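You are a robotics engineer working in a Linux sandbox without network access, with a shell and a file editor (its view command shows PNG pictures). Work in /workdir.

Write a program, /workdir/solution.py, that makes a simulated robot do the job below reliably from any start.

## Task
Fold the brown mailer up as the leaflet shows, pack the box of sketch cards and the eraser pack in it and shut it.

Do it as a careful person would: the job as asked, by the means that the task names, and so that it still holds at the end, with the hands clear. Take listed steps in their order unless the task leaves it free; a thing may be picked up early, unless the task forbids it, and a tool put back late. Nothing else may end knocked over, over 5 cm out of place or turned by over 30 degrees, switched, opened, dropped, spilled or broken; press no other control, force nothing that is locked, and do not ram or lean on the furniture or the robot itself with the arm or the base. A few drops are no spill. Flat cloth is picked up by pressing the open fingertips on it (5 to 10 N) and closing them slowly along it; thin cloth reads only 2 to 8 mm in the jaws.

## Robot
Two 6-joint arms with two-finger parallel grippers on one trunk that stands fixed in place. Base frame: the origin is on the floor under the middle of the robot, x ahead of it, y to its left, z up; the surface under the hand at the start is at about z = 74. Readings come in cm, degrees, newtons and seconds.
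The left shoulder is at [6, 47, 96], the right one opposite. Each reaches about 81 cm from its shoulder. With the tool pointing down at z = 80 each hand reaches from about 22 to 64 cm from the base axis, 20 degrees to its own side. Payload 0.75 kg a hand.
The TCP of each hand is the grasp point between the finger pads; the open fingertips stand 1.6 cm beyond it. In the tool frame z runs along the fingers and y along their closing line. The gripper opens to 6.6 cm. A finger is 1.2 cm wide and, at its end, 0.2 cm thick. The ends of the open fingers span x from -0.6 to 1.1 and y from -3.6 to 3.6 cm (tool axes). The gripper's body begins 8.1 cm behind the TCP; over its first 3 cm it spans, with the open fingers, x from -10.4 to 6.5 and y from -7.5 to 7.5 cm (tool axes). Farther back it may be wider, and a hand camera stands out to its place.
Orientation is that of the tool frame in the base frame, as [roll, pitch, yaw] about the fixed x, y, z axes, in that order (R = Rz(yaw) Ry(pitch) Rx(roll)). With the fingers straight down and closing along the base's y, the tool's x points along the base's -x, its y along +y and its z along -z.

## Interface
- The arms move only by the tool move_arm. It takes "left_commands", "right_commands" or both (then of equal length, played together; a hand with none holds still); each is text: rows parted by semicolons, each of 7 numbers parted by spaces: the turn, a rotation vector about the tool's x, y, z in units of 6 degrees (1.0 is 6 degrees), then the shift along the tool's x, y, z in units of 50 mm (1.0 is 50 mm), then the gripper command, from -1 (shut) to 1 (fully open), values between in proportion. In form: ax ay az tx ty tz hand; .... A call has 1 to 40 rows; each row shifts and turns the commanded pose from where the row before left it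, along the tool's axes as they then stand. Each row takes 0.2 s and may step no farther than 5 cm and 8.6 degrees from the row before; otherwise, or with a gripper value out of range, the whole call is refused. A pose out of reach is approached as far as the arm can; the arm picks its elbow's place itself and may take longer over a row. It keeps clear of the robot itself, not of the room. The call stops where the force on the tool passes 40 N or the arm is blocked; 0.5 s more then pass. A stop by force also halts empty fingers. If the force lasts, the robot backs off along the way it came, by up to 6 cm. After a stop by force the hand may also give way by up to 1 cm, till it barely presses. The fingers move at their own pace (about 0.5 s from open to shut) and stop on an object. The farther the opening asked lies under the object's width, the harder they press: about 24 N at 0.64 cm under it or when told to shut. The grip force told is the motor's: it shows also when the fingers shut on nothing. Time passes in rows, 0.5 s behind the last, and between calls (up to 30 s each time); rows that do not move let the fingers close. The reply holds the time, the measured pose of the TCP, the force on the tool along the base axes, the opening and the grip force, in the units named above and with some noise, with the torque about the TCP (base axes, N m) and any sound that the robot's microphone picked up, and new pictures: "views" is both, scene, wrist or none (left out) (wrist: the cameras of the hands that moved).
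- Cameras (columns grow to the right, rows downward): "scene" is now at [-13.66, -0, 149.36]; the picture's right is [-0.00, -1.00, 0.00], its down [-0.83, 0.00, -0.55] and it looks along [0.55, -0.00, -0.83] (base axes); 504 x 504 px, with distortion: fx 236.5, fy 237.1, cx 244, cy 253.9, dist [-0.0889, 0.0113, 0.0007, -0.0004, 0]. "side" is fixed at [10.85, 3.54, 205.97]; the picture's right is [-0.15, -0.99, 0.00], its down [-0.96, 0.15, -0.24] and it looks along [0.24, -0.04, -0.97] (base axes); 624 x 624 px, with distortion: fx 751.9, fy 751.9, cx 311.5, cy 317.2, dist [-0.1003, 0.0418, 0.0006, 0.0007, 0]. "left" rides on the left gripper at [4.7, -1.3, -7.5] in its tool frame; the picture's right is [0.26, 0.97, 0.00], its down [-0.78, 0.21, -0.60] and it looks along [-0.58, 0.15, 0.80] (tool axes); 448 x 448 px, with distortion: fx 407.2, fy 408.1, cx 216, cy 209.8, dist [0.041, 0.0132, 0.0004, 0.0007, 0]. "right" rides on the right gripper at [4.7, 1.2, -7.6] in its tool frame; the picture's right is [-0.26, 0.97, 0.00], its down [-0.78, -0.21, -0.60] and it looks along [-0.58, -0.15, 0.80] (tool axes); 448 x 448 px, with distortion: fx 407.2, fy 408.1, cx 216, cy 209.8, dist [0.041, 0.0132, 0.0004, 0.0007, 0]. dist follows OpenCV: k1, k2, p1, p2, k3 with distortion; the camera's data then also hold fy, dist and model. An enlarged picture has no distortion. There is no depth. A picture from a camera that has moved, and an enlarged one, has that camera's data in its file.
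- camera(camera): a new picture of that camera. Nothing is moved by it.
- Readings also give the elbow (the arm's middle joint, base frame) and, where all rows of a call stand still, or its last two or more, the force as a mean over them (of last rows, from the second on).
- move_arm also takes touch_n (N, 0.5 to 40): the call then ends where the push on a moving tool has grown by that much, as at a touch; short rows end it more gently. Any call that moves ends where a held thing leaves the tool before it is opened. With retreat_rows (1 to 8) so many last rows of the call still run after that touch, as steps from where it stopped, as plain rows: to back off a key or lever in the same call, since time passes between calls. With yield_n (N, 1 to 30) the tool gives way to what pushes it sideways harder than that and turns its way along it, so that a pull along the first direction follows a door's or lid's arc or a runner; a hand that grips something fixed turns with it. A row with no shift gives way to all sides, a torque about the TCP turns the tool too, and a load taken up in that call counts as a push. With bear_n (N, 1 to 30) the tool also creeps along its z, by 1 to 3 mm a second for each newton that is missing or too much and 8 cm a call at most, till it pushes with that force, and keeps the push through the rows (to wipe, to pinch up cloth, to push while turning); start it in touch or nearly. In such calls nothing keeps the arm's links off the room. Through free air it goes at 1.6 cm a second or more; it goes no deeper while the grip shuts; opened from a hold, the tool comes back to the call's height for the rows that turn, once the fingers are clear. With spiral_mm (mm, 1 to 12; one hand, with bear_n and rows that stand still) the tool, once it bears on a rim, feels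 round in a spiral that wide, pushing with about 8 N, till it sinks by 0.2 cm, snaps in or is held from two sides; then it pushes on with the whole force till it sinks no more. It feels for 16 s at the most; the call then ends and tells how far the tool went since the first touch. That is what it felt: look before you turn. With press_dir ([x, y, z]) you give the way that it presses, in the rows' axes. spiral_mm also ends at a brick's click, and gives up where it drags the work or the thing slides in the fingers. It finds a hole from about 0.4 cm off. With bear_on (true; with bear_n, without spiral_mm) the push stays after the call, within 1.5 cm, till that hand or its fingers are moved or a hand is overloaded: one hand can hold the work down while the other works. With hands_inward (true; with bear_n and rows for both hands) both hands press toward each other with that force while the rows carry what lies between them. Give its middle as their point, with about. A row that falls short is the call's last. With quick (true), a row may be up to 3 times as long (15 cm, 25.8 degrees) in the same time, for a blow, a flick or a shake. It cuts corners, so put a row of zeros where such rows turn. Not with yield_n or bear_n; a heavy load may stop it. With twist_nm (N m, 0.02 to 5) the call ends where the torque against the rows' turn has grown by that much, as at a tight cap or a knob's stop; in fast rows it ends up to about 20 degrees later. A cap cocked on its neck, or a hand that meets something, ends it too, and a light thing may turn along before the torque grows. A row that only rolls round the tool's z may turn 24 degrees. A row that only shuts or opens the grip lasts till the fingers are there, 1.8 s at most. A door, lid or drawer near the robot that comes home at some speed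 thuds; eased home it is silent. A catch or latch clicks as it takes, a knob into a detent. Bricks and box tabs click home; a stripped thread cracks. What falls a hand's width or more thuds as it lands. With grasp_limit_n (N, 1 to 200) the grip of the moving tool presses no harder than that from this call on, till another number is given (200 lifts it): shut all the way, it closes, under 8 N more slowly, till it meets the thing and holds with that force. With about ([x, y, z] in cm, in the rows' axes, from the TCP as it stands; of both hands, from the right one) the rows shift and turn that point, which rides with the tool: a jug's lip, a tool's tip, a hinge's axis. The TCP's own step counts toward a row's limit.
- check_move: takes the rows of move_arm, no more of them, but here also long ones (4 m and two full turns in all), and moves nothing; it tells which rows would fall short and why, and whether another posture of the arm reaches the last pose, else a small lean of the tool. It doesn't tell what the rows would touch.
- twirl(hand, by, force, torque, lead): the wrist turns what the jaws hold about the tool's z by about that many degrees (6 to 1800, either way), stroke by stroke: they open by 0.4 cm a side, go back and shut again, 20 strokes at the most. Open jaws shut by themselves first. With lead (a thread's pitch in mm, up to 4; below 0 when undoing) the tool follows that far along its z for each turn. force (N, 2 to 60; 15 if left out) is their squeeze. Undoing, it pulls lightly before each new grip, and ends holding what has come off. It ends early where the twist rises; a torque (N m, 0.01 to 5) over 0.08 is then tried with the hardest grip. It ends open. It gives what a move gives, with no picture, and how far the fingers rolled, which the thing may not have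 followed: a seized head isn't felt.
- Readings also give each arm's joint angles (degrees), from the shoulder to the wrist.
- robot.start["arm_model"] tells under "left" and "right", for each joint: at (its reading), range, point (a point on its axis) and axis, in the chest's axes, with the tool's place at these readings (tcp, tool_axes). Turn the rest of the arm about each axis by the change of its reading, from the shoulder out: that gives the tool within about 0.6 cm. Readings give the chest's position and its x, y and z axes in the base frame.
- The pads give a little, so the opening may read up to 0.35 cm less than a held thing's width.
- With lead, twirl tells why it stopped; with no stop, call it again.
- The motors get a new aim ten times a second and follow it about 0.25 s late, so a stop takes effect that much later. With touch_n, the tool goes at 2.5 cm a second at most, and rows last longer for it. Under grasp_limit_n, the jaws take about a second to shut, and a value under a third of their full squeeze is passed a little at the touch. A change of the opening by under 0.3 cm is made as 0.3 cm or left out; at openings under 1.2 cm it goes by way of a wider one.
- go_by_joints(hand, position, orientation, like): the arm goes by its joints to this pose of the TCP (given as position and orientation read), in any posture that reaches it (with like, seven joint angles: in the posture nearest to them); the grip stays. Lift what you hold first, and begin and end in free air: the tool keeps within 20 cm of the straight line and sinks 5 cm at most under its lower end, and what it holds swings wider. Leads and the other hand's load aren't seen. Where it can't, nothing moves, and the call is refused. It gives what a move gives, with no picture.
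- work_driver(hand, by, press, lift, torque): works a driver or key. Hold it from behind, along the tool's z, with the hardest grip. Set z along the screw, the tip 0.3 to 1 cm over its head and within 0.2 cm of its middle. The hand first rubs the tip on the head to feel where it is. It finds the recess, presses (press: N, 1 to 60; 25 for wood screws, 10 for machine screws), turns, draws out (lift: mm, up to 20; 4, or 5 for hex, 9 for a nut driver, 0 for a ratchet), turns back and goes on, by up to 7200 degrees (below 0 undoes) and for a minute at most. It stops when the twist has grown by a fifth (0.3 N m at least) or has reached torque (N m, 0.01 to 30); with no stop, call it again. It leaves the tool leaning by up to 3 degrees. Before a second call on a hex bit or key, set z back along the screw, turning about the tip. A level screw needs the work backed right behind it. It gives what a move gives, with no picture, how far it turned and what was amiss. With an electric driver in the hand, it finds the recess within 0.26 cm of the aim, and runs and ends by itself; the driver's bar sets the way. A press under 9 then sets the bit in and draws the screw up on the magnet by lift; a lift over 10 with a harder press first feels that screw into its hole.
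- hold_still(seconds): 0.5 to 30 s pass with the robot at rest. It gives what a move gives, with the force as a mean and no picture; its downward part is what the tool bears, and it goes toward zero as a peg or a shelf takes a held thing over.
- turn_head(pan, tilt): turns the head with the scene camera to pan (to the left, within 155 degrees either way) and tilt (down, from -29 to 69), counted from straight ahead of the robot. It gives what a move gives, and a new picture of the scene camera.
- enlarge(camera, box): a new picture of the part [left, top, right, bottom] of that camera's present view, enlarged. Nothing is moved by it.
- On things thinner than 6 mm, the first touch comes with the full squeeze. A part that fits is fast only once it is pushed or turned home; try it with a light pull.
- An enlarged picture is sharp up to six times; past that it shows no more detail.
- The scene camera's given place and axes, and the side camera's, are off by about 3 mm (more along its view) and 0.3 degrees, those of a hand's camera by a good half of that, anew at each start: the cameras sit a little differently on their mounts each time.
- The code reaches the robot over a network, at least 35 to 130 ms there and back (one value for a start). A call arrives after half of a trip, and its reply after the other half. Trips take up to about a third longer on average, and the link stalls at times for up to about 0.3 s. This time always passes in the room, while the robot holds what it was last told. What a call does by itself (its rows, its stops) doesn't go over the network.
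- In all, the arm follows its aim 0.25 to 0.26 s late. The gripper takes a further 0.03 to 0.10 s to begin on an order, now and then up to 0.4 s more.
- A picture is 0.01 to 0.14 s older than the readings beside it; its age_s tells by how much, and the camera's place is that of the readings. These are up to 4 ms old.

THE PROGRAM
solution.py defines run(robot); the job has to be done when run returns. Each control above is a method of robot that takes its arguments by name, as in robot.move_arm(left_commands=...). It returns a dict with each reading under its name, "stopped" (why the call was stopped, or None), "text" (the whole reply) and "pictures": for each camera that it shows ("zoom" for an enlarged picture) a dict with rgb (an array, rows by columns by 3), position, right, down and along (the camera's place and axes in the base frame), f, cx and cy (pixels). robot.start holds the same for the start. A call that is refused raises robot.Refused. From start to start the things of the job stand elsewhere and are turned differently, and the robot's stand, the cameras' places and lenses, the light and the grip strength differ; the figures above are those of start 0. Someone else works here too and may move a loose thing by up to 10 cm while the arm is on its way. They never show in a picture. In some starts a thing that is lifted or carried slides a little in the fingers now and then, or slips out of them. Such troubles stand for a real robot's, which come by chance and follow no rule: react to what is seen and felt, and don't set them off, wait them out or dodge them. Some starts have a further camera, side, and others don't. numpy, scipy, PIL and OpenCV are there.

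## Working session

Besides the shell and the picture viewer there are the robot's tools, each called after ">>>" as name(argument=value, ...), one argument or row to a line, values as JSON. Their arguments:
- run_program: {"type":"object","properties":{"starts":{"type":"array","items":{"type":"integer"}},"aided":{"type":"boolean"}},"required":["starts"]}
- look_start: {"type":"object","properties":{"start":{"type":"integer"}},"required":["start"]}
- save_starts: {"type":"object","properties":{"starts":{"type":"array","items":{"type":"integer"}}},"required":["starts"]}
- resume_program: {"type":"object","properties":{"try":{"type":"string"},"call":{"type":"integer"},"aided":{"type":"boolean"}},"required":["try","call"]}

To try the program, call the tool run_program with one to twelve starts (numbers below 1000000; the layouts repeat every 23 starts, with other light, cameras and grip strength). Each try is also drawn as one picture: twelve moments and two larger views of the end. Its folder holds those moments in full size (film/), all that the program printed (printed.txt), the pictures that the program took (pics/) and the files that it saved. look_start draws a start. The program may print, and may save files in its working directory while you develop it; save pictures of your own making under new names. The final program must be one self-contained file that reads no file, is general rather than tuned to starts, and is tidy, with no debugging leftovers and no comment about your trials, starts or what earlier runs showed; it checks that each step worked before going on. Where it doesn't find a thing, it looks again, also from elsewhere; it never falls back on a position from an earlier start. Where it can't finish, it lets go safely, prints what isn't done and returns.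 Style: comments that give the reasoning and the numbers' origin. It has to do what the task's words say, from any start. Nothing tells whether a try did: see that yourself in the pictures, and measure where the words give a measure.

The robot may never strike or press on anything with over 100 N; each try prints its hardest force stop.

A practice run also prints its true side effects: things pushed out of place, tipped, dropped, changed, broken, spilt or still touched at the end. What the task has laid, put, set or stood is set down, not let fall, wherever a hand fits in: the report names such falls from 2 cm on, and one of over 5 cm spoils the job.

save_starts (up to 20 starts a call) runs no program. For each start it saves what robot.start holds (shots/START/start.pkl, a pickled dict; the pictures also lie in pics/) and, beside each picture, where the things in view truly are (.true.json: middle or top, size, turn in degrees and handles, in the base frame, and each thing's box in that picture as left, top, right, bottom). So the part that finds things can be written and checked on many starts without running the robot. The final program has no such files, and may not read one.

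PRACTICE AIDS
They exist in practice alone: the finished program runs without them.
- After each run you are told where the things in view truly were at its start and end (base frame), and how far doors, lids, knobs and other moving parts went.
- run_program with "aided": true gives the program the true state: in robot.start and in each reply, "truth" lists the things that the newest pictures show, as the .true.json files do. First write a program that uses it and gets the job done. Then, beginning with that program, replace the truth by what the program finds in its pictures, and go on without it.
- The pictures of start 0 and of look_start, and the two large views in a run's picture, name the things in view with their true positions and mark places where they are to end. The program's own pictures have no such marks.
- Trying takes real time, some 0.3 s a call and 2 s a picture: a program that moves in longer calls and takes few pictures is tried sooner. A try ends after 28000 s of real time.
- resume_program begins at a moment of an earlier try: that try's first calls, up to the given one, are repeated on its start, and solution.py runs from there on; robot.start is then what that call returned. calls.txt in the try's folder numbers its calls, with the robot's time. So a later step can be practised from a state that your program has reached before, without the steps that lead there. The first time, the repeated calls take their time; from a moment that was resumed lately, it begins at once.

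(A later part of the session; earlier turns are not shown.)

```bash
cd /workdir && cat src/g_fold.py src/h_pack.py
```

```text
# ---------------------------------------------------------------------------
# Folding the tray. A crease springs back to about 0.6 of the angle at which it
# was held for 12 s, so whatever is to stay upright is first bent far beyond.
# Poses are worked out for the left side and mirrored for the right.
# ---------------------------------------------------------------------------

SET_TIME = 14           # seconds for which a crease is held
END = {"front": -1, "back": 1}      # the sign of u at each of these walls


def blend(x, table):
    """Interpolate the rows of a table by its first column."""
    table = np.array(table, float)
    return [np.interp(x, table[:, 0], column) for column in table[:, 1:].T]


def steps(a, b, size=10):
    """Angles from a to b, so close that the straight lines between them keep within 1 mm of a crease's arc."""
    return list(np.linspace(a, b, int(np.ceil(abs(b - a) / size)) + 1))


def edgewise(end, swivel):
    """A hand that pinches a flat panel from its left edge; the wrist swivels toward the given end."""
    return turn(Z, -end * swivel) @ np.array([[end, 0, 0], [0, 0, -1], [0, end, 0]])


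class Fold(Sight):
    """The steps that make a tray of the blank. Each ends by noting the angles that it expects."""

    def locked(self, side):
        return side in self.latched and self.angles["outer", side] > 80

    def drag(self, goal):
        """Slide the mailer to the pose goal, with a hand pressed on each side of it."""
        def spot(s):
            if self.locked(s):
                return pose([-2.5, s * 9.0, RIM_TOP], aim(s, 24, -5, 90))
            if self.angles["outer", s] > 12:
                return pose([-1.7, s * 4.5, CARD], aim(s, 22, -8, 90))
            return pose([4 if self.angles["back"] < 10 else 0, s * 13, CARD], aim(s, 18, 0, 0))     # under its middle

        track = [between(self.M, goal, f) for f in (0, 0.25, 0.5, 0.75, 1)]
        # Over the flat blank the hands need not turn with it.
        ways = {s: [M @ spot(s) if self.angles["front"] > 30 else pose((M @ spot(s))[:3, 3], spot(s)[:3, :3])
                    for M in track] for s in SIDES}
        above = {s: self.along(s, 0, 3 * self.locked(s), 8) for s in SIDES}
        self.come({s: [shifted(ways[s][0], above[s]), shifted(ways[s][0], above[s] / 8)] for s in SIDES}, 0)
        self.arms.move({s: ways[s][:1] * 2 for s in SIDES}, push={s: [0 * Z, -7 * Z] for s in SIDES}, speed=0.5)
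        ends = {s: ways[s][-1][:3, 3] - self.arms[s].lag for s in SIDES}
        self.arms.move({s: ways[s][1:] for s in SIDES}, speed=0.8)
        for _ in range(2):          # friction holds the soft arms back
            miss = {s: np.clip(ends[s] - self.arms[s].now[:3, 3], -1.5, 1.5) * [1, 1, 0] for s in SIDES}
            if max(map(norm, miss.values())) > 0.3:
                self.arms.move({s: shifted(self.arms[s].goal, miss[s]) for s in SIDES}, speed=0.3)
        slack = {s: shifted(self.arms[s].goal, -self.arms[s].lag * [1, 1, 0]) for s in SIDES}
        self.leave({s: [T, T, shifted(T, above[s] / 8), shifted(T, above[s])] for s, T in slack.items()},
                   push={s: [-7 * Z, 0 * Z] for s in SIDES})
        self.M = goal

    def pry_ear(self, side, name):
        """Raise a flat ear by the friction of a fingertip on its cut edge.

        Nothing gets under board that lies flat. Bent by 44 degrees, the ear's end stays about 1.4 cm up.
        """
        opening, force, top, outward = 4.2, 3.5, 44, self.along(side, 0, 1, 0)

        def at(angle, beyond=0.0):
            tip = apply(about([0, EAR_V, CARD / 2], turn(X, angle)), [END[name] * 8.0, 14.42 + beyond, 0.0])
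            return finger(self.place(side, *tip, aim(side, 10 - 0.57 * angle, 0, 0)), opening, outward)

        self.hold(-side, self.place(-side, END[name] * 8.3, 6, CARD, aim(-side, 25, 0, -90)), 3.0)
        self.come({side: [shifted(at(0, 0.6), 8 * Z), shifted(at(0, 0.6), Z)]}, opening)
        self.arms.move({side: [at(0, 0.6), at(0, 0.6), at(0), at(0)]}, speed=0.3,
                       push={side: [0 * Z, -2 * Z, -2 * Z, -force * outward]})
        angles = steps(0, top, 4)
        self.arms.move({side: [at(a) for a in angles]}, speed=0.25,
                       push={side: [self.along(side, 0, -force * cos(a), -force * sin(a)) for a in angles]})
        self.arms.move({side: [at(top), at(top, 1.0)]}, push={side: 0 * Z}, speed=0.5)
        self.leave({side: [shifted(at(top, 1.5), 6 * Z)]})
        self.unhold(-side)

    def raise_wall(self, side, name):
        """Get a finger under the ear that is pried up, pinch it, and swing the front or back wall up by it."""
        end, ear, first, peak = END[name], (name + " ear", LEFT), max(0, self.angles[name]), 135
        grasp = [3.7, 1.6]              # the fingertips' distance from the wall's crease and from the ear's

        def bend(wall):
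            """The ear's angle that keeps the hand above the table."""
            return np.interp(wall, (30, 60, 90, 150), (29, 17, 2, -28))

        @noted(self, lambda wall: {name: wall, (ear[0], side): bend(wall)})
        def at(wall):
            F = panel_frames({name: wall, ear: bend(wall)})[ear]
            tip = [end * (HALF_U + grasp[0]), EAR_V + grasp[1], CARD / 2]
            return self.M @ mirrored(side, F @ pose(tip, edgewise(end, 36)))

        @noted(self, lambda wall, angle, *more: {name: max(wall, first), (ear[0], side): angle})
        def scoop(wall, angle, u, depth, opening, under=0.0):
            """The lower finger under the ear. It rises on its way in: pushed along the table, it would jam."""
            tip = folded(ear, {name: max(wall, first), ear: angle}, end * u, EAR_V + depth, -CARD / 2 - under)
            tip[2] = max(tip[2], np.interp(depth, (4.6, 6.3), (0.6, 0.4)))
            return finger(pose(apply(self.M, tip * [1, side, 1]), at(taken)[:3, :3]), opening, -Z)

        def load(wall):
            """What the wall's crease resists with."""
            return 2.5 * self.along(side, -end * sin(wall), 0, cos(wall))

        taken = max(30, first)
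        # The other hand holds the floor down, leaning away from the wall's swing, near the end of its reach.
        v, R = (0, aim(-side, 0, -30, 0)) if name == "back" else (1, aim(-side, 0, -17, 180))
        self.hold(-side, self.place(-side, -1, v + side * self.lane / 4, CARD, R), OPEN)
        start = scoop(0, 0, 8.4, 6.3, 3.5, 0.5)
        self.come({side: [shifted(start, 8 * Z), shifted(start, 0.8 * Z)]}, 3.5)
        self.arms.move({side: [start, scoop(0, 0, 8.4, 4.6, 3.5, 0.5), scoop(0, 20, 8.5, 4.3, 3.5, 0.3),
                               scoop(0, 36, 8.7, 4.0, 3.5, 0.1), scoop(0, 38, 9.6, 1.6, 3.5, 0.1),
                               scoop(4, 36, 9.6, 1.6, 2.2), scoop(16, 33, 9.6, 1.6, 1.5),
                               scoop(30, 30, 9.6, 1.6, 1.3), at(taken)]},
                       grip={side: [3.5] * 5 + [2.2, 1.5, 1.3, 0]},
                       push={side: [0 * Z] * 5 + [load(0), load(taken)]}, speed=0.4, rest=2)
        self.expect_card(side)
        for a, b in ((taken, max(taken, 55)), (max(taken, 55), 90)):
            self.arms.move({side: [at(w) for w in steps(a, b)]}, push={side: [load(w) for w in steps(a, b)]}, speed=0.6)
            # The ear slips in the fingers while it lines up with them.
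            u, v, w = apply(inv(self.M), self.arms[side].now[:3, 3]) * [end, side, 1] - [HALF_U, EAR_V, CARD / 2]
            grasp[:] = u * cos(b) + w * sin(b), v / cos(bend(b))
        self.expect_card(side)
        self.arms.move({side: at(90)}, push={side: -3 * Z})     # from here on this hand keeps the floor down itself
        self.unhold(-side)
        self.arms.move({side: [at(w) for w in steps(90, peak)]}, speed=0.6)
        self.robot.hold_still(seconds=5)
        self.arms.move({side: [at(w) for w in steps(peak, 75)]}, speed=0.6)
        self.arms.move({side: [at(75)] * 2}, push={side: 0 * Z}, grip={side: [0, 3.5]}, rest=1)
        self.leave({side: [at(75) @ pose(-8 * Z)]})
        self.angles[name], self.angles[ear[0], side] = 72, 0

    def set_wall(self, name, goal):
        """Slide the mailer to goal by a raised wall's ears, then bend the wall so far over that it stays upright."""
        end, ear, first, peak = END[name], (name + " ear", LEFT), self.angles[name], 161
        bent, least = {s: self.angles[ear[0], s] for s in SIDES}, np.interp(first, (60, 90), (15, -10))

        def bend(side, wall):
            """The ears turn back as the wall goes down, which keeps the wrists above the table."""
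            return np.interp(wall, (min(first, 95), 120, 160), (np.clip(bent[side], least, 15), -26, -44))

        @noted(self, lambda side, wall: {name: wall, **{(ear[0], s): bend(s, wall) for s in SIDES}})
        def at(side, wall):
            F = panel_frames({name: wall, ear: bend(side, wall)})[ear]
            return self.M @ mirrored(side, F @ pose([end * (HALF_U + 3.7), EAR_V + 1.3, CARD / 2], edgewise(end, 33)))

        def swing(a, b):
            self.arms.move({s: [at(s, w) for w in steps(a, b)] for s in SIDES}, speed=0.6,
                           push={s: [-np.interp(w, (85, 110, 150), (0, 3, 6)) * Z for w in steps(a, b)] for s in SIDES})

        self.come({s: [shifted(at(s, first) @ pose(-7 * Z), 5 * Z), at(s, first) @ pose(-6 * Z)] for s in SIDES}, 3.8)
        self.arms.move({s: at(s, first) for s in SIDES}, speed=1.2)
        self.pinch(*SIDES)
        start, ways = self.M, []
        for f in shares(4):
            self.M = between(start, goal, f)
            ways.append({s: at(s, first) for s in SIDES})
        self.arms.move({s: [way[s] for way in ways] for s in SIDES}, speed=0.7)
        swing(first, peak)
        self.robot.hold_still(seconds=SET_TIME)
        swing(peak, 92)
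        self.arms.move({}, grip={s: 3.5 for s in SIDES}, push={s: 0 * Z for s in SIDES}, rest=2)
        self.leave({s: [at(s, 92) @ pose(-7 * Z)] for s in SIDES})
        self.angles.update({name: 91, **{(ear[0], s): -15 for s in SIDES}})

    def hold_floor(self, side):
        """Hold the tray down from inside, leaning out of the other hand's way."""
        self.hold(side, self.place(side, -1.7, 3.2, CARD, aim(side, 22, -8, 90)))

    def fold_ear(self, side, name):
        """Sweep an ear round with one finger and pinch it flat against its wall; it springs back to a right angle."""
        end, ear, wall = END[name], (name + " ear", LEFT), self.angles[name]

        def gap(bend):
            """The opening that keeps the other finger just outside the wall."""
            return np.interp(bend, (90, 120, 150), (4.4, 3.6, 2.3))

        @noted(self, lambda bend: {(ear[0], side): max(bend, 0)})
        def at(bend):
            height, radius, lean = blend(bend, ((60, 1.5, 4.0, 45), (140, 2.9, 2.8, 59 if name == "back" else 45)))
            tip = folded(ear, {name: wall, ear: bend}, end * (HALF_U + height), EAR_V + radius, -CARD)
            R = turn(Y, end * (90 - wall)) @ aim(LEFT, lean, 0, -90)
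            return self.M @ mirrored(side, finger(pose(tip, R), gap(bend), -end * X))

        def sweep(a, b):
            bends = steps(a, b, 15)
            self.arms.move({side: [at(b) for b in bends]}, grip={side: [gap(b) for b in bends]}, speed=0.8)

        first = min(self.angles[ear[0], side], 60) - 25
        wide = shifted(at(first), self.along(side, 1.3 * end, 0, 0))        # well behind the ear's far end
        self.come({side: [shifted(wide @ pose(-6 * Z), 5 * Z), wide @ pose(-5 * Z)]}, gap(0))
        self.arms.move({side: wide}, speed=1)
        self.expect_at(side, within=1.2)
        sweep(first, 90)
        self.expect_at(side, within=1.8)
        sweep(90, 150)
        self.expect_at(side, within=1.5)
        self.arms.move({}, grip={side: 0}, rest=3)
        sweep(150, 75)
        self.leave({side: [at(75) @ pose(-9 * Z)]})
        self.angles[ear[0], side] = 92

    def lift_side(self, side):
        """Bend a side wall up, so that it stays well clear of the table.

        The other hand tilts the blank by its front wall, to let a finger in under the edge.
        """
        other, opening, top = -side, 3.5, 85

        @noted(self, lambda angle, *more: {("outer", side): angle})
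        def at(angle, beyond=0.0):
            radius, lean = blend(angle, ((0, 9.9, 42), (40, 8.8, 40), (85, 8.5, 25)))
            tip = [-3.2, HALF_V + (radius + beyond) * cos(angle), max(0.4, radius * sin(angle))]
            return finger(self.place(side, *tip, aim(side, lean, 0, 0)), opening, -Z)

        wall = self.place(other, -HALF_U - 2.7 * cos(self.angles["front"]), 2.5, 2.8, aim(other, 10, 0, 90))
        tilted = shifted(about(wall[:3, 3], turn(self.along(side, side, 0, 0), 3)) @ wall, 1.5 * Z)
        self.come({other: [shifted(wall, 8 * Z), shifted(wall, 3.5 * Z)],
                   side: [shifted(at(0, 2.6), 8 * Z), shifted(at(0, 2.6), 2 * Z)]}, opening)
        self.arms.move({other: wall, side: at(0, 2.6)}, speed=1)
        self.pinch(other)
        self.arms.move({other: tilted}, speed=0.4)
        self.arms.move({side: at(0)}, speed=0.5)
        self.arms.move({side: [at(10), at(20)], other: wall}, push={other: [0 * Z, -6 * Z]}, speed=0.5)
        self.arms.move({side: [at(a) for a in steps(20, top)]}, speed=0.8)
        self.arms.move({side: [at(a) for a in steps(top, 30)] + [at(30) @ pose(-5 * Z)]}, speed=1.5)
        self.arms.move({}, grip={other: opening}, push={other: 0 * Z}, rest=1)
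        self.leave({s: [shifted(self.arms[s].goal, 8 * Z)] for s in SIDES})
        self.angles["outer", side] = 37

    def roll_side(self, side):
        """Stand a side wall up, roll its inner half over the ears and pinch it till its tabs click in.

        The upper finger leads the inner wall round; from half way the lower one holds the outer wall upright.
        """
        def creases(wall, roll, side=LEFT):
            rim = np.interp(roll, (0, 20, 113, 180), (0, 11, 99, 95))       # the rim's crease gives first
            return {("outer", side): wall, ("rim", side): rim, ("inner", side): roll - rim}

        def touch(wall, roll):
            return folded(("inner", LEFT), creases(wall, roll), -2.4, 15.3 + 4.1, -CARD)

        @noted(self, lambda wall, roll, *more: creases(wall, roll, side))
        def at(wall, roll, lean, twist, opening):
            T = pose(touch(wall, roll), aim(LEFT, lean, 0, twist - 180))
            return self.M @ mirrored(side, finger(T, opening, Z - Y))

        def rocked(lean):
            return self.place(side, -2.4, 8.97, 1.3, aim(side, lean, 0, 180))

        first = min(self.angles["outer", side], 60) - 12
        # Each waypoint: the wall's angle, the inner wall's roll, the hand's lean and twist, and the opening.
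        way = [(a, *blend(a, ((first, 0, 50, 85, 1.3), (first + 20, 15, 48, 75, 1.3), (90, 20, 36, 40, 6.0))))
               for a in steps(first, 90)]
        for roll in steps(35, 165, 13):
            _, v, w = touch(90, roll)
            lean = np.clip(np.degrees(np.arctan2(w - 3.2, 9.5 - v)), 0, 30)
            twist = np.interp(lean, (15, 30), (0, 24))
            way.append((90, roll, lean, twist, 6.0 if roll < 75 else min(6.2, (9.5 - v) / cos(lean) / cos(twist))))
        start = at(*way[0])
        self.latched.discard(side)
        self.hold_floor(-side)
        self.come({side: [shifted(start, self.along(side, 0, 5, 8)), shifted(start, self.along(side, 0, 4, 0))]}, 1.3)
        for part in (way[:-11], way[-11:-6], way[-6:-3], way[-3:]):
            # The lower finger has to rub down the outer wall, against about 7 N.
            self.arms.move({side: [at(*p) for p in part]}, grip={side: [p[-1] for p in part]}, speed=0.6,
                           push={side: [-np.interp(p[1], (90, 135), (0, 7)) * Z for p in part]})
            self.expect_at(side, within=3)
        self.arms.move({side: rocked(-3)}, grip={side: 2.0}, push={side: 0 * Z}, speed=0.4)
        # The tabs drag on the floor on their way to the slots: rocking the pinch with a light lift gets them on.
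        for _ in range(3):
            self.arms.move({}, grip={side: 0}, rest=1)
            self.arms.move({side: rocked(5)}, push={side: 2 * Z}, speed=0.25, rest=2)
            if self.arms[side].width < 1.2:         # two walls with an ear between them
                self.latched.add(side)
                break
            self.arms.move({side: rocked(-3)}, grip={side: self.arms[side].width + 0.3}, push={side: 0 * Z}, speed=0.4)
        self.arms.move({side: rocked(-6)}, push={side: -6 * Z}, speed=0.25, rest=2)
        self.arms.move({side: rocked(0)}, grip={side: 1.6}, push={side: 0 * Z}, rest=2)
        self.arms.move({}, grip={side: 3}, rest=1)
        self.leave({side: [rocked(0) @ pose(-10 * Z)]})
        self.unhold(-side)
        self.angles.update({("outer", side): 89.5, ("rim", side): 84, ("inner", side): 95})


# ---------------------------------------------------------------------------
# Moving the two things that are to be packed
# ---------------------------------------------------------------------------

# The outermost corners of a hand, from its fingertips: the fingers' rail, the two cameras and the wrist.
BODY = np.array([(x, y * way, z) for way in SIDES for x, y, z in (
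    (1.9, 7.5, -8.9), (-1.9, 7.5, -8.9), (-10.5, 2.2, -11.2), (-11.7, 2.2, -13.7), (6.4, 2.4, -9.8),
    (0, 3.8, -16), (3.8 * way, 0, -22), (0, 3.8, -22))])
FINGERS = np.array([(x, y * way, z) for way in SIDES for x, y, z in (
    (0, 3.5, 0), (2, 5.7, -5.3), (-2.3, 5.7, -5.3))])
WRIST = 21.55                           # from the fingertips to the wrist's axis, by the arm model
REACH = 58.5                            # from a shoulder to its wrist, short of a stretched elbow
PACKING_LEAN = -14                      # keeps the hand's camera off the open lid
CARRY = 1.2                             # things travel so low that a slip does no harm


def item_grip(yaw, lean):
    """The hand's pose in the frame of a thing on the table; it takes it 0.8 cm above the table."""
    return pose([0, 0, 0.8], turn(Z, yaw) @ aim(LEFT, 0, lean, 180))


def viewpoint(T):
    """From here the hand's camera has in view what the fingers are to touch at T."""
    return T @ pose([1.5, 0, -5])


class Pack(Fold):
    """Takes the things out of the blank's way, and later into the tray."""

    def leeway(self, side, poses):
        """How well a hand can follow the poses: the least of its margins, each about in cm."""
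        hand = self.arms[side]
        q = hand.posture(poses[0])
        least = np.inf
        for T in poses:
            q = hand.inverse(T, q)
            P, wrist = apply(T, BODY), apply(T, -WRIST * Z)
            forearm = wrist + 10 * unit(hand.points[1] + 30 * Z - wrist) - 3 * Z
            u, v, w = apply(inv(self.M), P).T
            height = 22 if self.angles["back"] > 10 else 0                          # of the open lid
            least = min(least, np.minimum(q - hand.limits[:, 0], hand.limits[:, 1] - q).min() / 4,
                        q[4] / 4 - 1,                                               # a straight wrist flips over
                        REACH + 1.5 - norm(wrist - hand.points[1]),
                        P[:, 2].min() - TABLE - 1,
                        np.maximum(P[:, 0] - PLATE_X, P[:, 2] - PLATE_TOP).min() + 0.8,
                        np.hypot(P[:, 0] - 6, np.abs(P[:, 1]) - 47).min() - 8,      # the arms' own feet
                        self.room(np.vstack([P, apply(T, FINGERS), forearm])) + 0.5,
                        np.maximum.reduce([np.abs(u - HALF_U) - 2, np.abs(v) - 13, w - height]).min())
        return least

    def carry_way(self, A, B, yaw):
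        """A thing's poses from A to B, turning by yaw; it first goes sideways where the easel is in the way."""
        corner = np.array([self.easel_x - 9, self.easel_y - 10])
        a, b = A[:2, 3], B[:2, 3]
        round_easel = a[0] > corner[0] > b[0] and np.interp(self.easel_x, (b[0], a[0]), (b[1], a[1])) > corner[1] + 3
        via = np.array([corner[0], min(a[1], corner[1] + 3)]) if round_easel else (a + b) / 2
        # The turn comes late, away from whatever stands where the thing lay.
        return [flat_pose(*blend(f, [(0, *a), (0.4, *via), (0.8, *b)]), TABLE + CARRY,
                          yaw_of(A) + yaw * max(0, (f - 0.3) / 0.7)) for f in np.linspace(0, 1, 11)]

    def on_wall(self, T):
        """Whether the open fingers, on their way down to T, would meet the tray's walls."""
        u, v, _ = np.abs(apply(inv(self.M) @ T, FINGERS)).T
        return bool(self.latched) and np.maximum(u - HALF_U, v - HALF_V).min() < 0.5

    def plan(self, item, B, grips, packing=False):
        """The best grip and way to take a thing to B; None if there is none.

        Either end may be ahead; unless it is for packing, the thing may also arrive slewed.
        """
        A, best = item.pose, (np.inf, None)
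        for yaw, lean in grips:
            G = item_grip(yaw, lean)
            T = A @ G
            if self.on_wall(T) or self.leeway(item.side, [shifted(viewpoint(T), 5 * Z), viewpoint(T), T]) < 1.5:
                continue
            for slew in (0,) if packing else (0, 45, -45, 90):
                least = (yaw_of(B) + slew - yaw_of(A) + 90) % 180 - 90
                for turned in (least, least - 180, least + 180):
                    way = self.carry_way(A, B, turned)
                    cost = abs(turned) / 60 + abs(lean) / 10 + abs(slew) / 4 + 0.5 * (yaw % 180 > 0)
                    if packing and (way[-1] @ G)[:3, 0] @ B[:3, 0] < 0:
                        continue            # the hand fits into the tray only the one way round
                    if not packing and norm(A[:2, 3] - B[:2, 3]) < 3 and abs(turned) < 15:
                        continue            # this would change nothing
                    if cost < best[0]:
                        margin = min(self.leeway(item.side, [W @ G for W in way]),
                                     self.room(np.vstack([apply(W, CORNERS * item.size) for W in way[1:]])) + 1)
                        cost += 3 * max(0, 3.5 - margin)
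                        if margin > 1.5 and cost < best[0]:
                            best = cost, (G, way)
        return best[1]

    def pick(self, item, G):
        """Take a thing with the grip G; on the way down, the hand's sideways miss is made good."""
        side, hand = item.side, self.arms[item.side]
        self.come({side: [shifted(viewpoint(item.pose @ G), 5 * Z), viewpoint(item.pose @ G)]}, OPEN)
        T = self.close_look(item) @ G
        self.arms.move({side: [shifted(T, 3.5 * Z), shifted(T, 1.8 * Z)]}, speed=0.8, rest=1)
        T = shifted(T, hand.lag * [1, 1, 0])
        self.arms.move({side: [shifted(T, 1.5 * Z), T]}, speed=0.5, rest=1)
        if hand.lag[2] < -0.5:
            raise Trouble("a finger came down on %s" % item.name)
        self.arms.move({}, grip={side: 0}, grasp_limit_n=12)        # light cartons: half the full squeeze
        self.held_width = item.size[1] if abs(G[1, 1]) > 0.5 else item.size[0]
        self.expect_held(item)
        self.arms.carrying = side

    def expect_held(self, item):
        """The pads give by up to 0.35 cm."""
        if abs(self.arms[item.side].width - self.held_width) > 0.45:
            self.arms.carrying = None
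            raise Trouble("%s is not in the fingers" % item.name)

    def put(self, item, T, spare=OPEN):
        """Set a held thing down with the hand at T, open the fingers by spare, and go."""
        side = item.side
        self.arms.move({side: [T, T]}, push={side: [0 * Z, -2 * Z]}, speed=0.5, rest=1)
        self.arms.carrying = None
        self.arms.move({}, grip={side: min(OPEN, self.arms[side].width + spare)}, push={side: 0 * Z},
                       grasp_limit_n=200, rest=2)
        self.leave({side: [T @ pose(-2.5 * Z), T @ pose(-11 * Z)]})

    def slide(self, item, by):
        """Drag a thing that cannot be taken, with the shut fingertips on its top; this lays one on its edge flat."""
        side, top = item.side, apply(item.pose, item.shape(item.on_edge)[2] * Z)
        away = np.degrees(np.arctan2(*(top - self.arms[side].points[1])[1::-1]))

        def way(bearing, lean, spin):
            T = pose(top, turn(Z, away + bearing) @ aim(side, 0, -lean, spin))
            return [shifted(viewpoint(T), 4 * Z), viewpoint(T), T, shifted(T, by)]

        options = [(bearing, lean, spin)
                   for lean in (0, 15, 28, 40) for bearing in (0, -25, 25) for spin in (0, 90, 180, -90)]
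        margins = [min(3.0, self.leeway(side, way(*option))) for option in options]
        if max(margins) < 1:
            raise Trouble("%s is out of reach" % item.name)
        *above, first, last = way(*options[int(np.argmax(margins))])
        self.come({side: above}, 0)
        self.close_look(item)
        self.arms.move({side: [shifted(first, 0.5 * Z), first, first]}, push={side: [0 * Z, 0 * Z, -5 * Z]}, speed=0.6)
        self.arms.move({side: last}, speed=0.6)
        self.unhold(side)

    def waiting_place(self, item):
        """Where a thing is out of the way of the blank and the hands, and handy for packing."""
        x, y, yaw = item.waits
        outline = np.vstack(outlines_of(frames_of(self.M, self.angles)))
        beside = item.side * outline[np.abs(outline[:, 0] - x) < 8, 1]
        y = item.side * max(item.side * (y + self.lane), beside.max(initial=0) + 5.5)
        return flat_pose(max(x, self.table_x + 4), y, TABLE, yaw)

    def set_aside(self, item):
        """Take a thing to its waiting place, or first get it to where and how it can be taken."""
        at = item.pose[:3, 3]
        by_tray = self.latched and norm(at - self.M[:3, 3]) < 18
        # It has more room away from the tray, or else toward the middle of the hand's range.
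        freer = unit(at - self.M[:3, 3] if by_tray else [40, item.side * 16, TABLE] - at)
        if item.on_edge:
            return self.slide(item, 3 * item.pose[:3, 1] * np.sign(item.pose[:3, 1] @ freer))
        yaws = range(0, 360, 90 if item.size[0] < OPEN - 0.6 else 180)
        grips = [(yaw, lean) for yaw in yaws for lean in (0, -15, 15, -30, 30)]
        plan = self.plan(item, self.waiting_place(item), grips)
        if plan is None:
            return self.slide(item, 7 * freer)
        G, way = plan
        self.pick(item, G)
        self.arms.move({item.side: [W @ G for W in way]}, speed=2)
        self.expect_held(item)
        self.put(item, shifted(way[-1] @ G, -CARRY * Z))

    def pack(self, item):
        """Carry a thing low to the side of the tray, over its wall, and down to its floor."""
        side, inside = item.side, self.M @ pose([*item.goes, CARD])
        if self.in_tray(item.pose):
            return self.slide(item, (inside - item.pose)[:3, 3])
        grips = [(0, PACKING_LEAN), (180, PACKING_LEAN)]
        plan = None if item.on_edge else self.plan(item, self.M @ pose([-2, side * 17, 0]), grips, packing=True)
        if plan is None:
            return self.set_aside(item)
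        G, way = plan
        beside, inside = way[-1] @ G, inside @ item_grip(0, PACKING_LEAN)
        over = [shifted(beside, (6.7 - CARRY) * Z), shifted(inside, 6.5 * Z), shifted(inside, 5.8 * Z)]
        self.pick(item, G)
        self.arms.move({side: [W @ G for W in way]}, speed=2)
        self.expect_held(item)
        self.expect_unmoved()
        self.arms.move({side: over + [shifted(inside, 1.5 * Z)]}, speed=1.3)
        self.expect_held(item)
        if self.arms[side].lag[2] < -1.3:           # it has come down on a wall
            self.arms.move({side: over[::-1] + [beside]}, speed=1.5)
            raise Trouble("%s did not go in" % item.name)
        self.put(item, inside, spare=0.7)           # the open fingers have little room between the walls
```

```bash
cd /workdir && cat src/i_lid.py src/j_job.py src/z_run.py; cat dev/harness.py; cat /tmp/drop.py
```

```text
# ---------------------------------------------------------------------------
# Shutting the lid. Wings and tuck flap are bent no more than needed, since it
# is their spring against the walls that keeps the lid down.
# ---------------------------------------------------------------------------

def leaning(back):
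    """A left hand whose fingers close along u; it leans out, away from the hand that holds the box."""
    return turn(Y, back) @ aim(LEFT, np.interp(back, (-25, 0), (14, 24)), 0, -90)


class Lid(Pack):
    """Folds the tuck flap and the wings, and shuts the lid."""

    def hold_rim(self, side, u, v):
        """Hold the box down on a side wall; the fingers come in from outside, past the wing."""
        T = self.place(side, u, v, RIM_TOP, aim(side, 20, -3, 90))
        self.come({side: [shifted(T, self.along(side, 0, 4, 6)), shifted(T, self.along(side, 0, 1, 1))]}, 0)
        self.arms.move({side: [shifted(T, 0.6 * Z), T, T]}, push={side: [0 * Z, 0 * Z, -15 * Z]}, speed=0.5)
        self.expect_at(side)

    def bend_flap(self, side):
        """Pinch the tuck flap by its end and turn it in; from 118 degrees it springs back to half of that."""
        first, peak = self.angles["tuck"], 118

        @noted(self, lambda bend: {"tuck": bend})
        def at(bend):
            F = panel_frames({**self.angles, "tuck": bend})["tuck"]
            return self.M @ mirrored(side, F @ pose([TUCK_U + 2.5, 6.0, CARD / 2], edgewise(1, 35)))

        self.hold_rim(-side, -2, 8.95)
        self.come({side: [at(first) @ pose(-7 * Z), at(first) @ pose(-4 * Z)]}, 3.5)
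        self.arms.move({side: at(first)}, speed=1.2)
        self.pinch(side)
        self.arms.move({side: [at(b) for b in steps(first, peak) + steps(peak, 58)]}, speed=0.8)
        self.arms.move({}, grip={side: 3}, rest=1)
        self.leave({side: [at(58) @ pose(-7 * Z)]})
        self.unhold(-side)
        self.angles["tuck"] = 57

    def wings_in(self, goal):
        """Pinch both wings, turn them in and lower the lid by them, till the side walls keep them in.

        At a lid angle of 58 degrees the fingers are just above the walls; let go, the lid rises to about 30.
        """
        wing, lid, low = ("wing", LEFT), self.angles["lid"], 58
        bent = {s: self.angles["wing", s] for s in SIDES}

        @noted(self, lambda side, bend, lid: {("wing", side): bend, "lid": lid})
        def at(side, bend, lid):
            tip = folded(wing, {**self.angles, "lid": lid, wing: bend}, 18.7, WING_V + 3.0)
            F = panel_frames({**self.angles, "lid": lid, wing: min(bend, 85)})[wing]      # the hands must not meet
            return self.M @ mirrored(side, pose(tip, F[:3, :3] @ edgewise(-1, -53 - 0.25 * lid)))

        self.come({s: [at(s, bent[s], lid) @ pose(-7 * Z), at(s, bent[s], lid) @ pose(-4 * Z)] for s in SIDES}, 3.5)
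        self.arms.move({s: at(s, bent[s], lid) for s in SIDES}, speed=1.2)
        self.pinch(*SIDES)
        self.M = goal           # the wrists need room between the box and the robot
        self.arms.move({s: at(s, bent[s], 0) for s in SIDES}, speed=0.6)
        self.arms.move({s: [at(s, b, 0) for b in np.linspace(bent[s], 92, 11)] for s in SIDES}, speed=0.6)
        self.expect_card(*SIDES)
        lids = steps(0, low)
        # The lid's crease resists more the farther it is bent.
        loads = [-np.interp(a, (0, 20, 50), (0, 2, 4)) * self.along(LEFT, cos(a + 22), 0, sin(a + 22)) for a in lids]
        self.arms.move({s: [at(s, 92, a) for a in lids] for s in SIDES}, push={s: loads for s in SIDES}, speed=0.6)
        self.robot.hold_still(seconds=SET_TIME)
        self.arms.move({}, push={s: 0 * Z for s in SIDES})
        self.arms.move({}, grip={s: 1.6 for s in SIDES}, rest=1)
        out = {s: at(s, 92, low) @ pose(-3.5 * Z) for s in SIDES}
        self.leave({s: [out[s], shifted(out[s], self.along(s, 0, 6, 2))] for s in SIDES})
        self.angles.update({"lid": 30, "tuck": 48, **{("wing", s): 79 for s in SIDES}})

    def spots(self, lid, bend, radius):
        """Where the two fingers touch the outer faces of lid and flap."""
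        angles = {**self.angles, "lid": lid, "tuck": bend}
        return folded("lid", angles, TUCK_U - 3, 2, -CARD / 2), folded("tuck", angles, TUCK_U + radius, 2, -CARD / 2)

    def on_lid(self, side, lid):
        """The hand with one finger on the lid and the other clear in front of the box."""
        T = pose(self.spots(lid, 90, 3)[0], leaning(np.interp(lid, (73, 80, 90), (-22, -15, -12))))
        return self.M @ mirrored(side, finger(T, 5.5, X))

    def tuck_in(self, side):
        """Take the corner between lid and flap in the fingers, steer the flap behind the front wall and press down.

        The flap's tip passes the wall's top at a lid angle of 67 degrees, and has to be bent by 101 then.
        """
        lid, bend = self.angles["lid"], self.angles["tuck"]
        level = max(52, lid)            # here the flap still swings clear of the wall

        def gap(*state):
            return min(6.2, norm(np.subtract(*self.spots(*state))))

        @noted(self, lambda lid, bend, radius: {"lid": lid, "tuck": bend})
        def at(*state):
            A, B = self.spots(*state)
            lean = min(np.interp(state[0], (30, 52), (-6, 4)), np.degrees(np.arctan2(B[2] - A[2], A[0] - B[0])))
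            return self.M @ mirrored(side, finger(pose(B, leaning(lean)), gap(*state), -X))

        def go(states, inward, down):
            self.arms.move({side: [at(*p) for p in states]}, grip={side: [gap(*p) for p in states]},
                           push={side: self.along(side, inward, 0, -down)}, speed=0.5)
            self.expect_at(side, within=2)

        start = at(lid, bend, 1.2)
        self.come({side: [shifted(start, 3.5 * Z), shifted(start, 1.2 * Z)]}, gap(lid, bend, 1.2))
        self.arms.move({side: [start, start]}, push={side: [0 * Z, -3 * Z]}, speed=0.5)
        go([(a, bend + 25, 1.2) for a in steps(lid, level, 7)], 0, 3)       # the finger's push bends the flap on
        self.angles.update({"lid": level, **{("wing", s): 88 for s in SIDES}})
        self.hold_rim(-side, -0.5, 9.15)
        go([(level, bend + 22, 2.4), (level, bend + 22, 3.4)], 0, 2)
        go([(level, b, 3.4) for b in steps(bend + 22, 115, 8)], 1.8, 2)
        go([(a, 114, 3.4) for a in steps(level, 64, 5)], 1, 3.5)
        go([(a, 112, 3.4) for a in steps(64, 74, 4)], 0, 5.5)
        self.arms.move({side: self.on_lid(side, 73)}, grip={side: 5.5}, speed=0.5)
        self.press_lid(side, 73)
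        self.unhold(-side)
        self.unhold(side)

    def press_lid(self, side, first):
        """Press the lid home from the angle first, and keep it there till its crease has set."""
        lids = steps(first, 90, 6)
        self.arms.move({side: [self.on_lid(side, a) for a in lids]}, speed=0.4, rest=2,
                       push={side: [-np.interp(a, (80, 90), (5, 9)) * Z for a in lids]})
        self.angles.update({"lid": 90, "tuck": 90})
        self.expect_at(side, within=1.3)
        self.robot.hold_still(seconds=SET_TIME)

    def press_again(self, side):
        """The flap is in, but the lid stands proud."""
        start = self.on_lid(side, self.angles["lid"])
        self.come({side: [shifted(start, 5 * Z), shifted(start, 1.2 * Z)]}, 5.5)
        self.press_lid(side, self.angles["lid"])
        self.unhold(side)


# ---------------------------------------------------------------------------
# The job, in the leaflet's order
# ---------------------------------------------------------------------------

WORK_X = 39.5           # here the hands clear both the robot's plate and the easel
SHUTTING_PLACE = flat_pose(47.5, -1.5, TABLE, 0)        # leaves the wrists room between the box and the robot


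class Job(Lid):
    """Chooses each step by the shape that the mailer is seen in."""

    def until(self, done, step, creases=(), tries=7):
        """Repeat a step till a new look shows it done; creases are those that it may have moved."""
        for _ in range(tries):
            if done():
                return
            try:
                step()
            except Trouble as trouble:
                print("Looking again, as %s." % trouble)
                self.withdraw()
            self.look(creases)
        if not done():
            raise Trouble("a step did not work in %d tries" % tries)

    def station(self, x):
        """The mailer square to the robot, at the distance x."""
        return flat_pose(x, self.lane, TABLE, 0)

    def bring(self, goal):
        """Get the mailer square to the robot, at a place where both hands have room."""
        def there():
            return norm(self.M[:3, 3] - goal[:3, 3]) < 1.6 and abs(yaw_of(self.M)) < 4.5

        self.until(there, lambda: self.drag(goal), tries=4)

    def clear_away(self, item):
        def waits():
            self.find(item)
            A, B = item.pose, self.waiting_place(item)
            return norm(A[:2, 3] - B[:2, 3]) < 3 and not item.on_edge

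        self.until(waits, lambda: self.set_aside(item))

    def stand_wall(self, name, x, then):
        """Raise a wall at the station x and set it at the station then; both hands can take it from 55 degrees on."""
        def step():
            self.bring(self.station(x if self.angles[name] < 50 or abs(self.M[0, 3] - then) > 2 else then))
            if self.angles[name] >= 55:
                return self.set_wall(name, self.station(then))
            if self.angles[name] < 6:
                self.pry_ear(RIGHT, name)
            self.raise_wall(RIGHT, name)

        self.until(lambda: self.angles[name] > 85, step, [name] + [(name + " ear", s) for s in SIDES])

    def fold_ears(self, side):
        def open_ears():
            return [name for name in END if self.angles[name + " ear", side] < 78]

        def step():
            self.bring(self.station(WORK_X))
            self.hold_floor(-side)
            for name in open_ears():
                self.fold_ear(side, name)
            self.unhold(-side)

        self.until(lambda: not open_ears(), step, [(name + " ear", side) for name in END])

    def lock_side(self, side):
        """From 27 degrees on, a side wall's edge is high enough for the hand that rolls it."""
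        def step():
            self.bring(self.station(WORK_X))
            (self.lift_side if self.angles["outer", side] < 27 else self.roll_side)(side)

        self.until(lambda: self.locked(side) and self.angles["rim", side] + self.angles["inner", side] > 165,
                   step, [("outer", side), ("inner", side)])

    def pack_item(self, item):
        def packed():
            self.find(item)
            u, v, _ = apply(inv(self.M) @ item.pose, CORNERS * item.size).T
            # It has to lie flat, and clear of where the wings and the flap come down.
            return not item.on_edge and np.abs(v).max() < 8.0 and -5.3 < u.min() and u.max() < 6.2

        def step():
            self.bring(self.station(WORK_X))
            self.pack(item)

        self.until(packed, step)

    def shut(self):
        def wings_held():
            return self.angles["lid"] > 18 and min(self.angles["wing", s] for s in SIDES) > 65

        def flap_inside():
            u, _, w = folded("tuck", self.angles, 27.3, 0)      # its tip
            return u > -HALF_U - 0.6 and w < 4.8

        def step():
            if flap_inside():
                self.press_again(RIGHT)
            elif wings_held():
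                self.bring(SHUTTING_PLACE)
                self.tuck_in(RIGHT)
            elif self.angles["tuck"] < 35:
                self.bring(self.station(WORK_X))
                self.bend_flap(RIGHT)
            else:
                if norm(self.M[:3, 3] - SHUTTING_PLACE[:3, 3]) > 2:
                    self.bring(self.station(WORK_X))
                self.wings_in(SHUTTING_PLACE)

        self.until(lambda: self.angles["lid"] > 87 and flap_inside(), step,
                   ["lid", "tuck"] + [("wing", s) for s in SIDES], tries=9)

    def prepare(self):
        self.calibrate()
        self.survey()
        # The work stays on the robot's middle line, or right of it where the easel stands near.
        self.lane = float(np.clip(self.easel_y - 34, -5.5, 0))
        self.first_x = float(np.clip(self.M[0, 3] + 1, 32.5, 34))       # the flat lid must stop short of the leaflet

    def stages(self):
        """The things are first taken out of the way: they lie where the hands have to work."""
        items = make_items()
        return ([("finding the mailer", self.prepare)]
                + [("setting %s aside" % item.name, partial(self.clear_away, item)) for item in items]
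                + [("standing the back wall up", lambda: self.stand_wall("back", self.first_x, 35.5)),
                   ("standing the front wall up", lambda: self.stand_wall("front", WORK_X, WORK_X))]
                + [("folding the %s ears in" % NAME[s], partial(self.fold_ears, s)) for s in SIDES]
                + [("rolling the %s wall in" % NAME[s], partial(self.lock_side, s)) for s in SIDES]
                + [("packing %s" % item.name, partial(self.pack_item, item)) for item in items]
                + [("shutting the lid", self.shut)])


def run(robot):
    job = Job(robot)
    stages = job.stages()
    for k, (_, stage) in enumerate(stages):
        try:
            stage()
        except Exception as trouble:        # whatever it is, the hands have to let go and get clear
                job.withdraw()
            print("Stopped, as %s. Not done: %s." % (trouble, "; ".join(what for what, _ in stages[k:])))
            return
    print("The mailer is folded, packed and shut.")
# ---- development harness
import pickle, glob, os, copy, traceback
np.set_printoptions(precision=2, suppress=True, linewidth=200)
TN={'front wall':'front','back wall':'back','lid':'lid'}
for _s in SIDES:
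    for _a,_b in (('outer wall','outer'),('wall top','rim'),('inner wall','inner'),('front ear','front ear'),('back ear','back ear'),('lid wing','wing')): TN[NAME[_s]+' '+_a]=(_b,_s)
def short(n): return n if isinstance(n,str) else ''.join(w[0] for w in n[0].split()).upper()+{'outer':'u','rim':'m','inner':'n','wing':'g'}.get(n[0],'')+'LR'[n[1]<0].lower()
class Tap:
    def __init__(s,robot,n=0):
        s._r=robot; s.start=robot.start; s.Refused=robot.Refused; s.n=n; s.truth={}; s.fresh={}; s.t=0; s.note(robot.start)
    def note(s,r):
        s.t=r.get('t',s.t)
        for t in r.get('truth') or []:
            n=t['name'].replace('brown mailer ',''); n=TN.get(n,'tuck' if 'tuck' in n else n); s.truth[n]=t; s.fresh[n]=s.n
        if r.get('stopped') or 'heard' in r.get('text',''): LOG('   keys',[k for k in r if not k.startswith(('left_','right_'))])
        if 'text' in r:
            for l in r['text'].split('\n'):
                if l and not l.startswith(('left_','right_','left joints','right joints','t:','chest','head','picture')) and 'it has an f' not in l and 'stops so far' not in l and 'truth' not in l: LOG('   >>',l[:200])
    def __getattr__(s,name):
        def f(**k):
            s.n+=1; r=getattr(s._r,name)(**k); s.note(r); return r
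        return f
_LOGF=[None]; _print=print
def LOG(*a):
    if _LOGF[0] is None: _LOGF[0]=open('log.txt','w')
    _print(*a,file=_LOGF[0],flush=True)
def true_M(job):
    t=job.robot.truth['brown mailer']; return flat_pose(t['centre'][0],t['centre'][1],74.,t['yaw']+90)
def true_angles(job): return {k:v['now'] for k,v in job.robot.truth.items() if 'now' in v}
def T(job,label='',cam='scene',half=20):
    if cam=='scene': job.zoom(apply(job.M,[2,0,3]),half)
    elif cam=='side':
        c=View(job.side_pic); Q=apply(inv(c.given),apply(job.M,[2,0,3])); x,y=c.pixels(Q); d=half/Q[2]*c.f[0]
        job.robot.enlarge(camera='side',box=[int(x-d),int(y-d),int(x+d),int(y+d)])
    elif cam: job.robot.camera(camera=cam)
    R=job.robot; t=R.truth.get('brown mailer')
    if t: LOG('T#%d'%R.n,label,t['centre'],t['yaw']+90,'tilt',t['tilt'],' '.join('%s=%.0f%s'%(short(k),v['now'],'' if R.fresh[k]==R.n else '?') for k,v in sorted(R.truth.items(),key=lambda kv:str(kv[0])) if 'now' in v and abs(v['now'])>.5))
def S(job,*sides):
    for s in sides:
        h=job.arms[s]; Mi=inv(job.M)
        LOG('  #%d'%job.robot.n,NAME[s][0],'at',(Mi@h.now)[:3,3],'lag',Mi[:3,:3]@h.lag,'F',Mi[:3,:3]@h.force,'o',h.width,'w%d'%h.q_read[4])
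def save(job,name):
    r=job.robot; job.__dict__.pop('_mis',0); job.robot=job.arms.robot=None
    pickle.dump((to_plain(job.__dict__),r.n,r.truth),open('state_%s.pkl'%name,'wb')); job.robot=job.arms.robot=r
    LOG('saved',name,'call',r.n,'t',r.t)
def to_plain(o):
    if isinstance(o,dict): return {k:to_plain(v) for k,v in o.items()}
    if isinstance(o,(list,tuple)): return type(o)(to_plain(v) for v in o)
    if type(o).__name__ in globals() and hasattr(o,'__dict__'): return {'__cls__':type(o).__name__,'d':to_plain(o.__dict__)}
    return o
def from_plain(o):
    if isinstance(o,dict):
        if '__cls__' in o:
            x=object.__new__(globals()[o['__cls__']]); x.__dict__=from_plain(o['d']); return x
        return {k:from_plain(v) for k,v in o.items()}
    if isinstance(o,(list,tuple)): return type(o)(from_plain(v) for v in o)
    return o
def load(robot,cls,run,name):
    d,n,truth=pickle.load(open(glob.glob('/workdir/runs/%s*/state_%s.pkl'%(run,name))[0],'rb'))
    job=object.__new__(cls); job.__dict__=from_plain(d); job.robot=job.arms.robot=Tap(robot,n)
    for k,v in truth.items(): job.robot.truth.setdefault(k,v); job.robot.fresh.setdefault(k,0)
    return job
def fresh(robot,cls):
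    job=cls(Tap(robot)); return job
T_=T
def noted(job,angles): return lambda f:f
def Q(job,s,label=''):
    h=job.arms[s]; LOG('  q',label,h.q_read.astype(int),'err',h.q_goal-h.q_read,'way',h.way.round(0).astype(int),'lag',h.lag,'F',h.force)
def truth_pose(job):
    R=job.robot; A=[];B=[]; F=panel_frames(true_angles(job))
    for k,t in R.truth.items():
        if 'pivot' in t and R.fresh[k]==R.n and k in PANELS and (PANELS[k].parent=='floor' or k[0] in('rim','inner') and abs(R.truth.get(('outer',k[1]),{}).get('now',99))<5):
            A.append(apply(F[PANELS[k].parent],PANELS[k].hinge)[:2]); B.append(t['pivot'][:2])
    t=R.truth['brown mailer']; A=np.array(A+[[0,0]]); B=np.array(B+[t['centre'][:2]])
    f=lambda x:np.r_[(A@turn(Z,x[2])[:2,:2].T+x[:2]-B).ravel()/.04,(x[2]-t['yaw']-90)/.3]
    return least_squares(f,[*t['centre'][:2],t['yaw']+90],loss='soft_l1').x
def sync(job,label='',off=(-.67,0,-.45)):
    T(job,label); x=truth_pose(job)+off; job.M=flat_pose(x[0],x[1],74,x[2]); job.angles=true_angles(job)
def true_item(job,name,off=(-.67,0)):
    t=job.robot.truth[name]; return flat_pose(t['centre'][0]+off[0],t['centre'][1]+off[1],74,t['yaw'])

# ---- automatic log of the moves
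import sys
JOB=[None]; WATCH=set()
_move=Arms.move
def logged_move(self,paths,grip=None,push=None,**k):
    fr=sys._getframe(1); names=[]
    while fr and len(names)<2:
        if fr.f_code.co_name not in('<lambda>','step','until','logged_move'): names.append((fr.f_code.co_name,fr.f_lineno))
        fr=fr.f_back
    job=JOB[0]
    try: return _move(self,paths,grip,push,**k)
    finally:
        if job is not None and not getattr(job,'dry',0):
            Mi=inv(job.M) if job.M is not None else np.eye(4); o=''
            for s in SIDES:
                if s in paths or s in (grip or {}) or s in (push or {}):
                    h=self[s]; f=lambda v,d:' '.join('%.*f'%(d,x) for x in v)
                    o+=' | %s %s lag %s F %s o%.2f'%(NAME[s][0],f((Mi@h.now)[:3,3],1),f(Mi[:3,:3]@h.lag,1),f(Mi[:3,:3]@h.force,0),h.width)
            LOG('  #%d %s:%d<%s%s'%(job.robot.n,*names[0],names[1][0],o))
            if names[0][0] in WATCH or names[1][0] in WATCH and names[0][0] not in('leave','come'): T(job,'')
Arms.move=logged_move
DATA=[]
def pack_view(v): return dict(png=cv2.imencode('.png',v.rgb)[1],f=v.f,centre=v.centre,dist=v.dist,given=v.given,pose=v.pose)
def keep(job,kind,**more):
    """a record for working on the vision offline"""
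    R=job.robot; DATA.append(dict(kind=kind,n=R.n,views=[pack_view(v) for v in VIEWS],hands=[(h.now,h.opening) for h in job.arms.hands.values()],
        truth=copy.deepcopy(R.truth),fresh=dict(R.fresh),D=getattr(job,'D',None),palettes={k:dict(vars(p)) for k,p in job.palettes.items()},**more))
    pickle.dump(DATA[-1],open('data2.pkl','ab')); DATA.clear(); VIEWS.clear()
VIEWS=[]
TRUE_NAME={RIGHT:'box of sketch cards',LEFT:'eraser pack'}
def aided_M(job):
    x=truth_pose(job); return job.D@flat_pose(x[0],x[1],74,x[2])
def aided_item(job,item):
    t=job.robot.truth[TRUE_NAME[item.side]]; return job.D@flat_pose(t['centre'][0],t['centre'][1],t['foot_top_z'][0],t['yaw'])
def P3(T): return '(%.2f %.2f %.1f)'%(T[0,3],T[1,3],yaw_of(T))
class Logged:
    """uses no truth; logs it where there is some"""
    def zoom(self,*a):
        v=super().zoom(*a); VIEWS.append(v); return v
    def hand_view(self,*a):
        v=super().hand_view(*a); VIEWS.append(v); return v
    def prepare(self):
        super().prepare(); self.D=None
        if self.robot.truth: x=truth_pose(self); self.D=self.M@inv(flat_pose(x[0],x[1],74,x[2])); LOG('D',P3(self.D))
        LOG('M',P3(self.M),'easel %.1f %.1f leaflet %.1f table %.1f'%(self.easel_x,self.easel_y,self.leaflet_x,self.table_x))
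        for s in SIDES: LOG('offsets',self.arms[s].offsets,'mount',self.arms[s].mount[:3,3])
        for k,p in self.palettes.items(): LOG('palette',k,np.array(list(vars(p).values()))*[100,100,1,100,100])
        keep(self,'prepare',M=self.M)
    def misfit(self,*a):
        m=super().misfit(*a); self._mis=getattr(self,'_mis',[])+[round(float(m),1)]; return m
    def look(self,creases=()):
        prior=dict(M0=self.M,angles0=dict(self.angles),creases=list(creases)); self._mis=[]; VIEWS.clear()
        try: super().look(creases)
        finally:
            R=self.robot; ta=true_angles(self); o=''
            if self.D is not None: o='err '+P3(inv(aided_M(self))@self.M)+' tilt %s'%R.truth['brown mailer']['tilt']
            LOG('LOOK #%d t%.0f'%(R.n,R.t),P3(self.M),o,'misfit',self._mis,' '.join('%s=%.0f'%(short(k),a)+('/%.0f'%ta[k] if R.fresh.get(k)==R.n and abs(ta[k]-a)>3 else '') for k,a in self.angles.items() if k in creases or abs(a-prior['angles0'][k])>3 or R.fresh.get(k)==R.n and abs(ta[k]-a)>7))
            keep(self,'look',M=self.M,angles=dict(self.angles),**prior)
    def expect_unmoved(self):
        VIEWS.clear()
        try: super().expect_unmoved()
        finally:
            if VIEWS:
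                if self.D is not None and norm((aided_M(self)-self.M)[:3,3])>.5: LOG('UNMOVED? true',P3(aided_M(self)),'taken',P3(self.M))
                keep(self,'unmoved',M=self.M,angles=dict(self.angles))
    def find(self,item):
        VIEWS.clear()
        try: super().find(item); LOG('FIND',item.name,P3(item.pose),'in M',P3(inv(self.M)@item.pose),'edge'*item.on_edge,'true %s tilt %s'%(P3(aided_item(self,item)),self.robot.truth[TRUE_NAME[item.side]]['tilt']) if self.D is not None else '')
        finally: keep(self,'find',side=item.side,A=item.pose,M=self.M,angles=dict(self.angles))
    def close_look(self,item):
        VIEWS.clear(); A=None
        try: A=super().close_look(item); LOG('CLOSE',P3(inv(item.pose)@A)); return A
        finally: keep(self,'close',side=item.side,A0=item.pose,A=A,on_edge=item.on_edge)
def play_stages(job,first=0,last=99):
    JOB[0]=job
    for k,(_,stage) in list(enumerate(job.stages()))[first:last+1]:
        LOG('==== stage',k)
        try: stage()
        except Trouble as e: print('NOT DONE:',e); return
        save(job,'s%d'%k)
    print('all done, t=%.0f'%job.robot.t)

def print(*a,**k):
    _print(*a,**k)
    if 'fake' not in sys.modules: LOG('!!',*a)
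class J(Logged,Job):
    drops={}
    def pack(self,item):
        if not self.drops.get(item.side): return super().pack(item)
        side,inside=item.side,self.M@pose([*item.goes,CARD])
        grips=[(0,PACKING_LEAN),(180,PACKING_LEAN)]
        plan=self.plan(item,self.M@pose([-2,side*17,0]),grips,packing=True)
        if plan is None or self.in_tray(item.pose) or item.on_edge: return super().pack(item)
        vd=self.drops[side].pop(0); G,way=plan
        beside,inside=way[-1]@G,inside@item_grip(0,PACKING_LEAN)
        a,b=shifted(beside,(6.7-CARRY)*Z),shifted(inside,6.5*Z)
        self.pick(item,G); self.arms.move({side:[W@G for W in way]},speed=2)
        self.arms.move({side:[a,between(a,b,(17-vd)/(17-abs(item.goes[1])))]},speed=1.3)
        self.arms.carrying=None
        self.arms.move({},grip={side:OPEN},rest=3)
        raise Trouble('dropped at %s'%vd)
```

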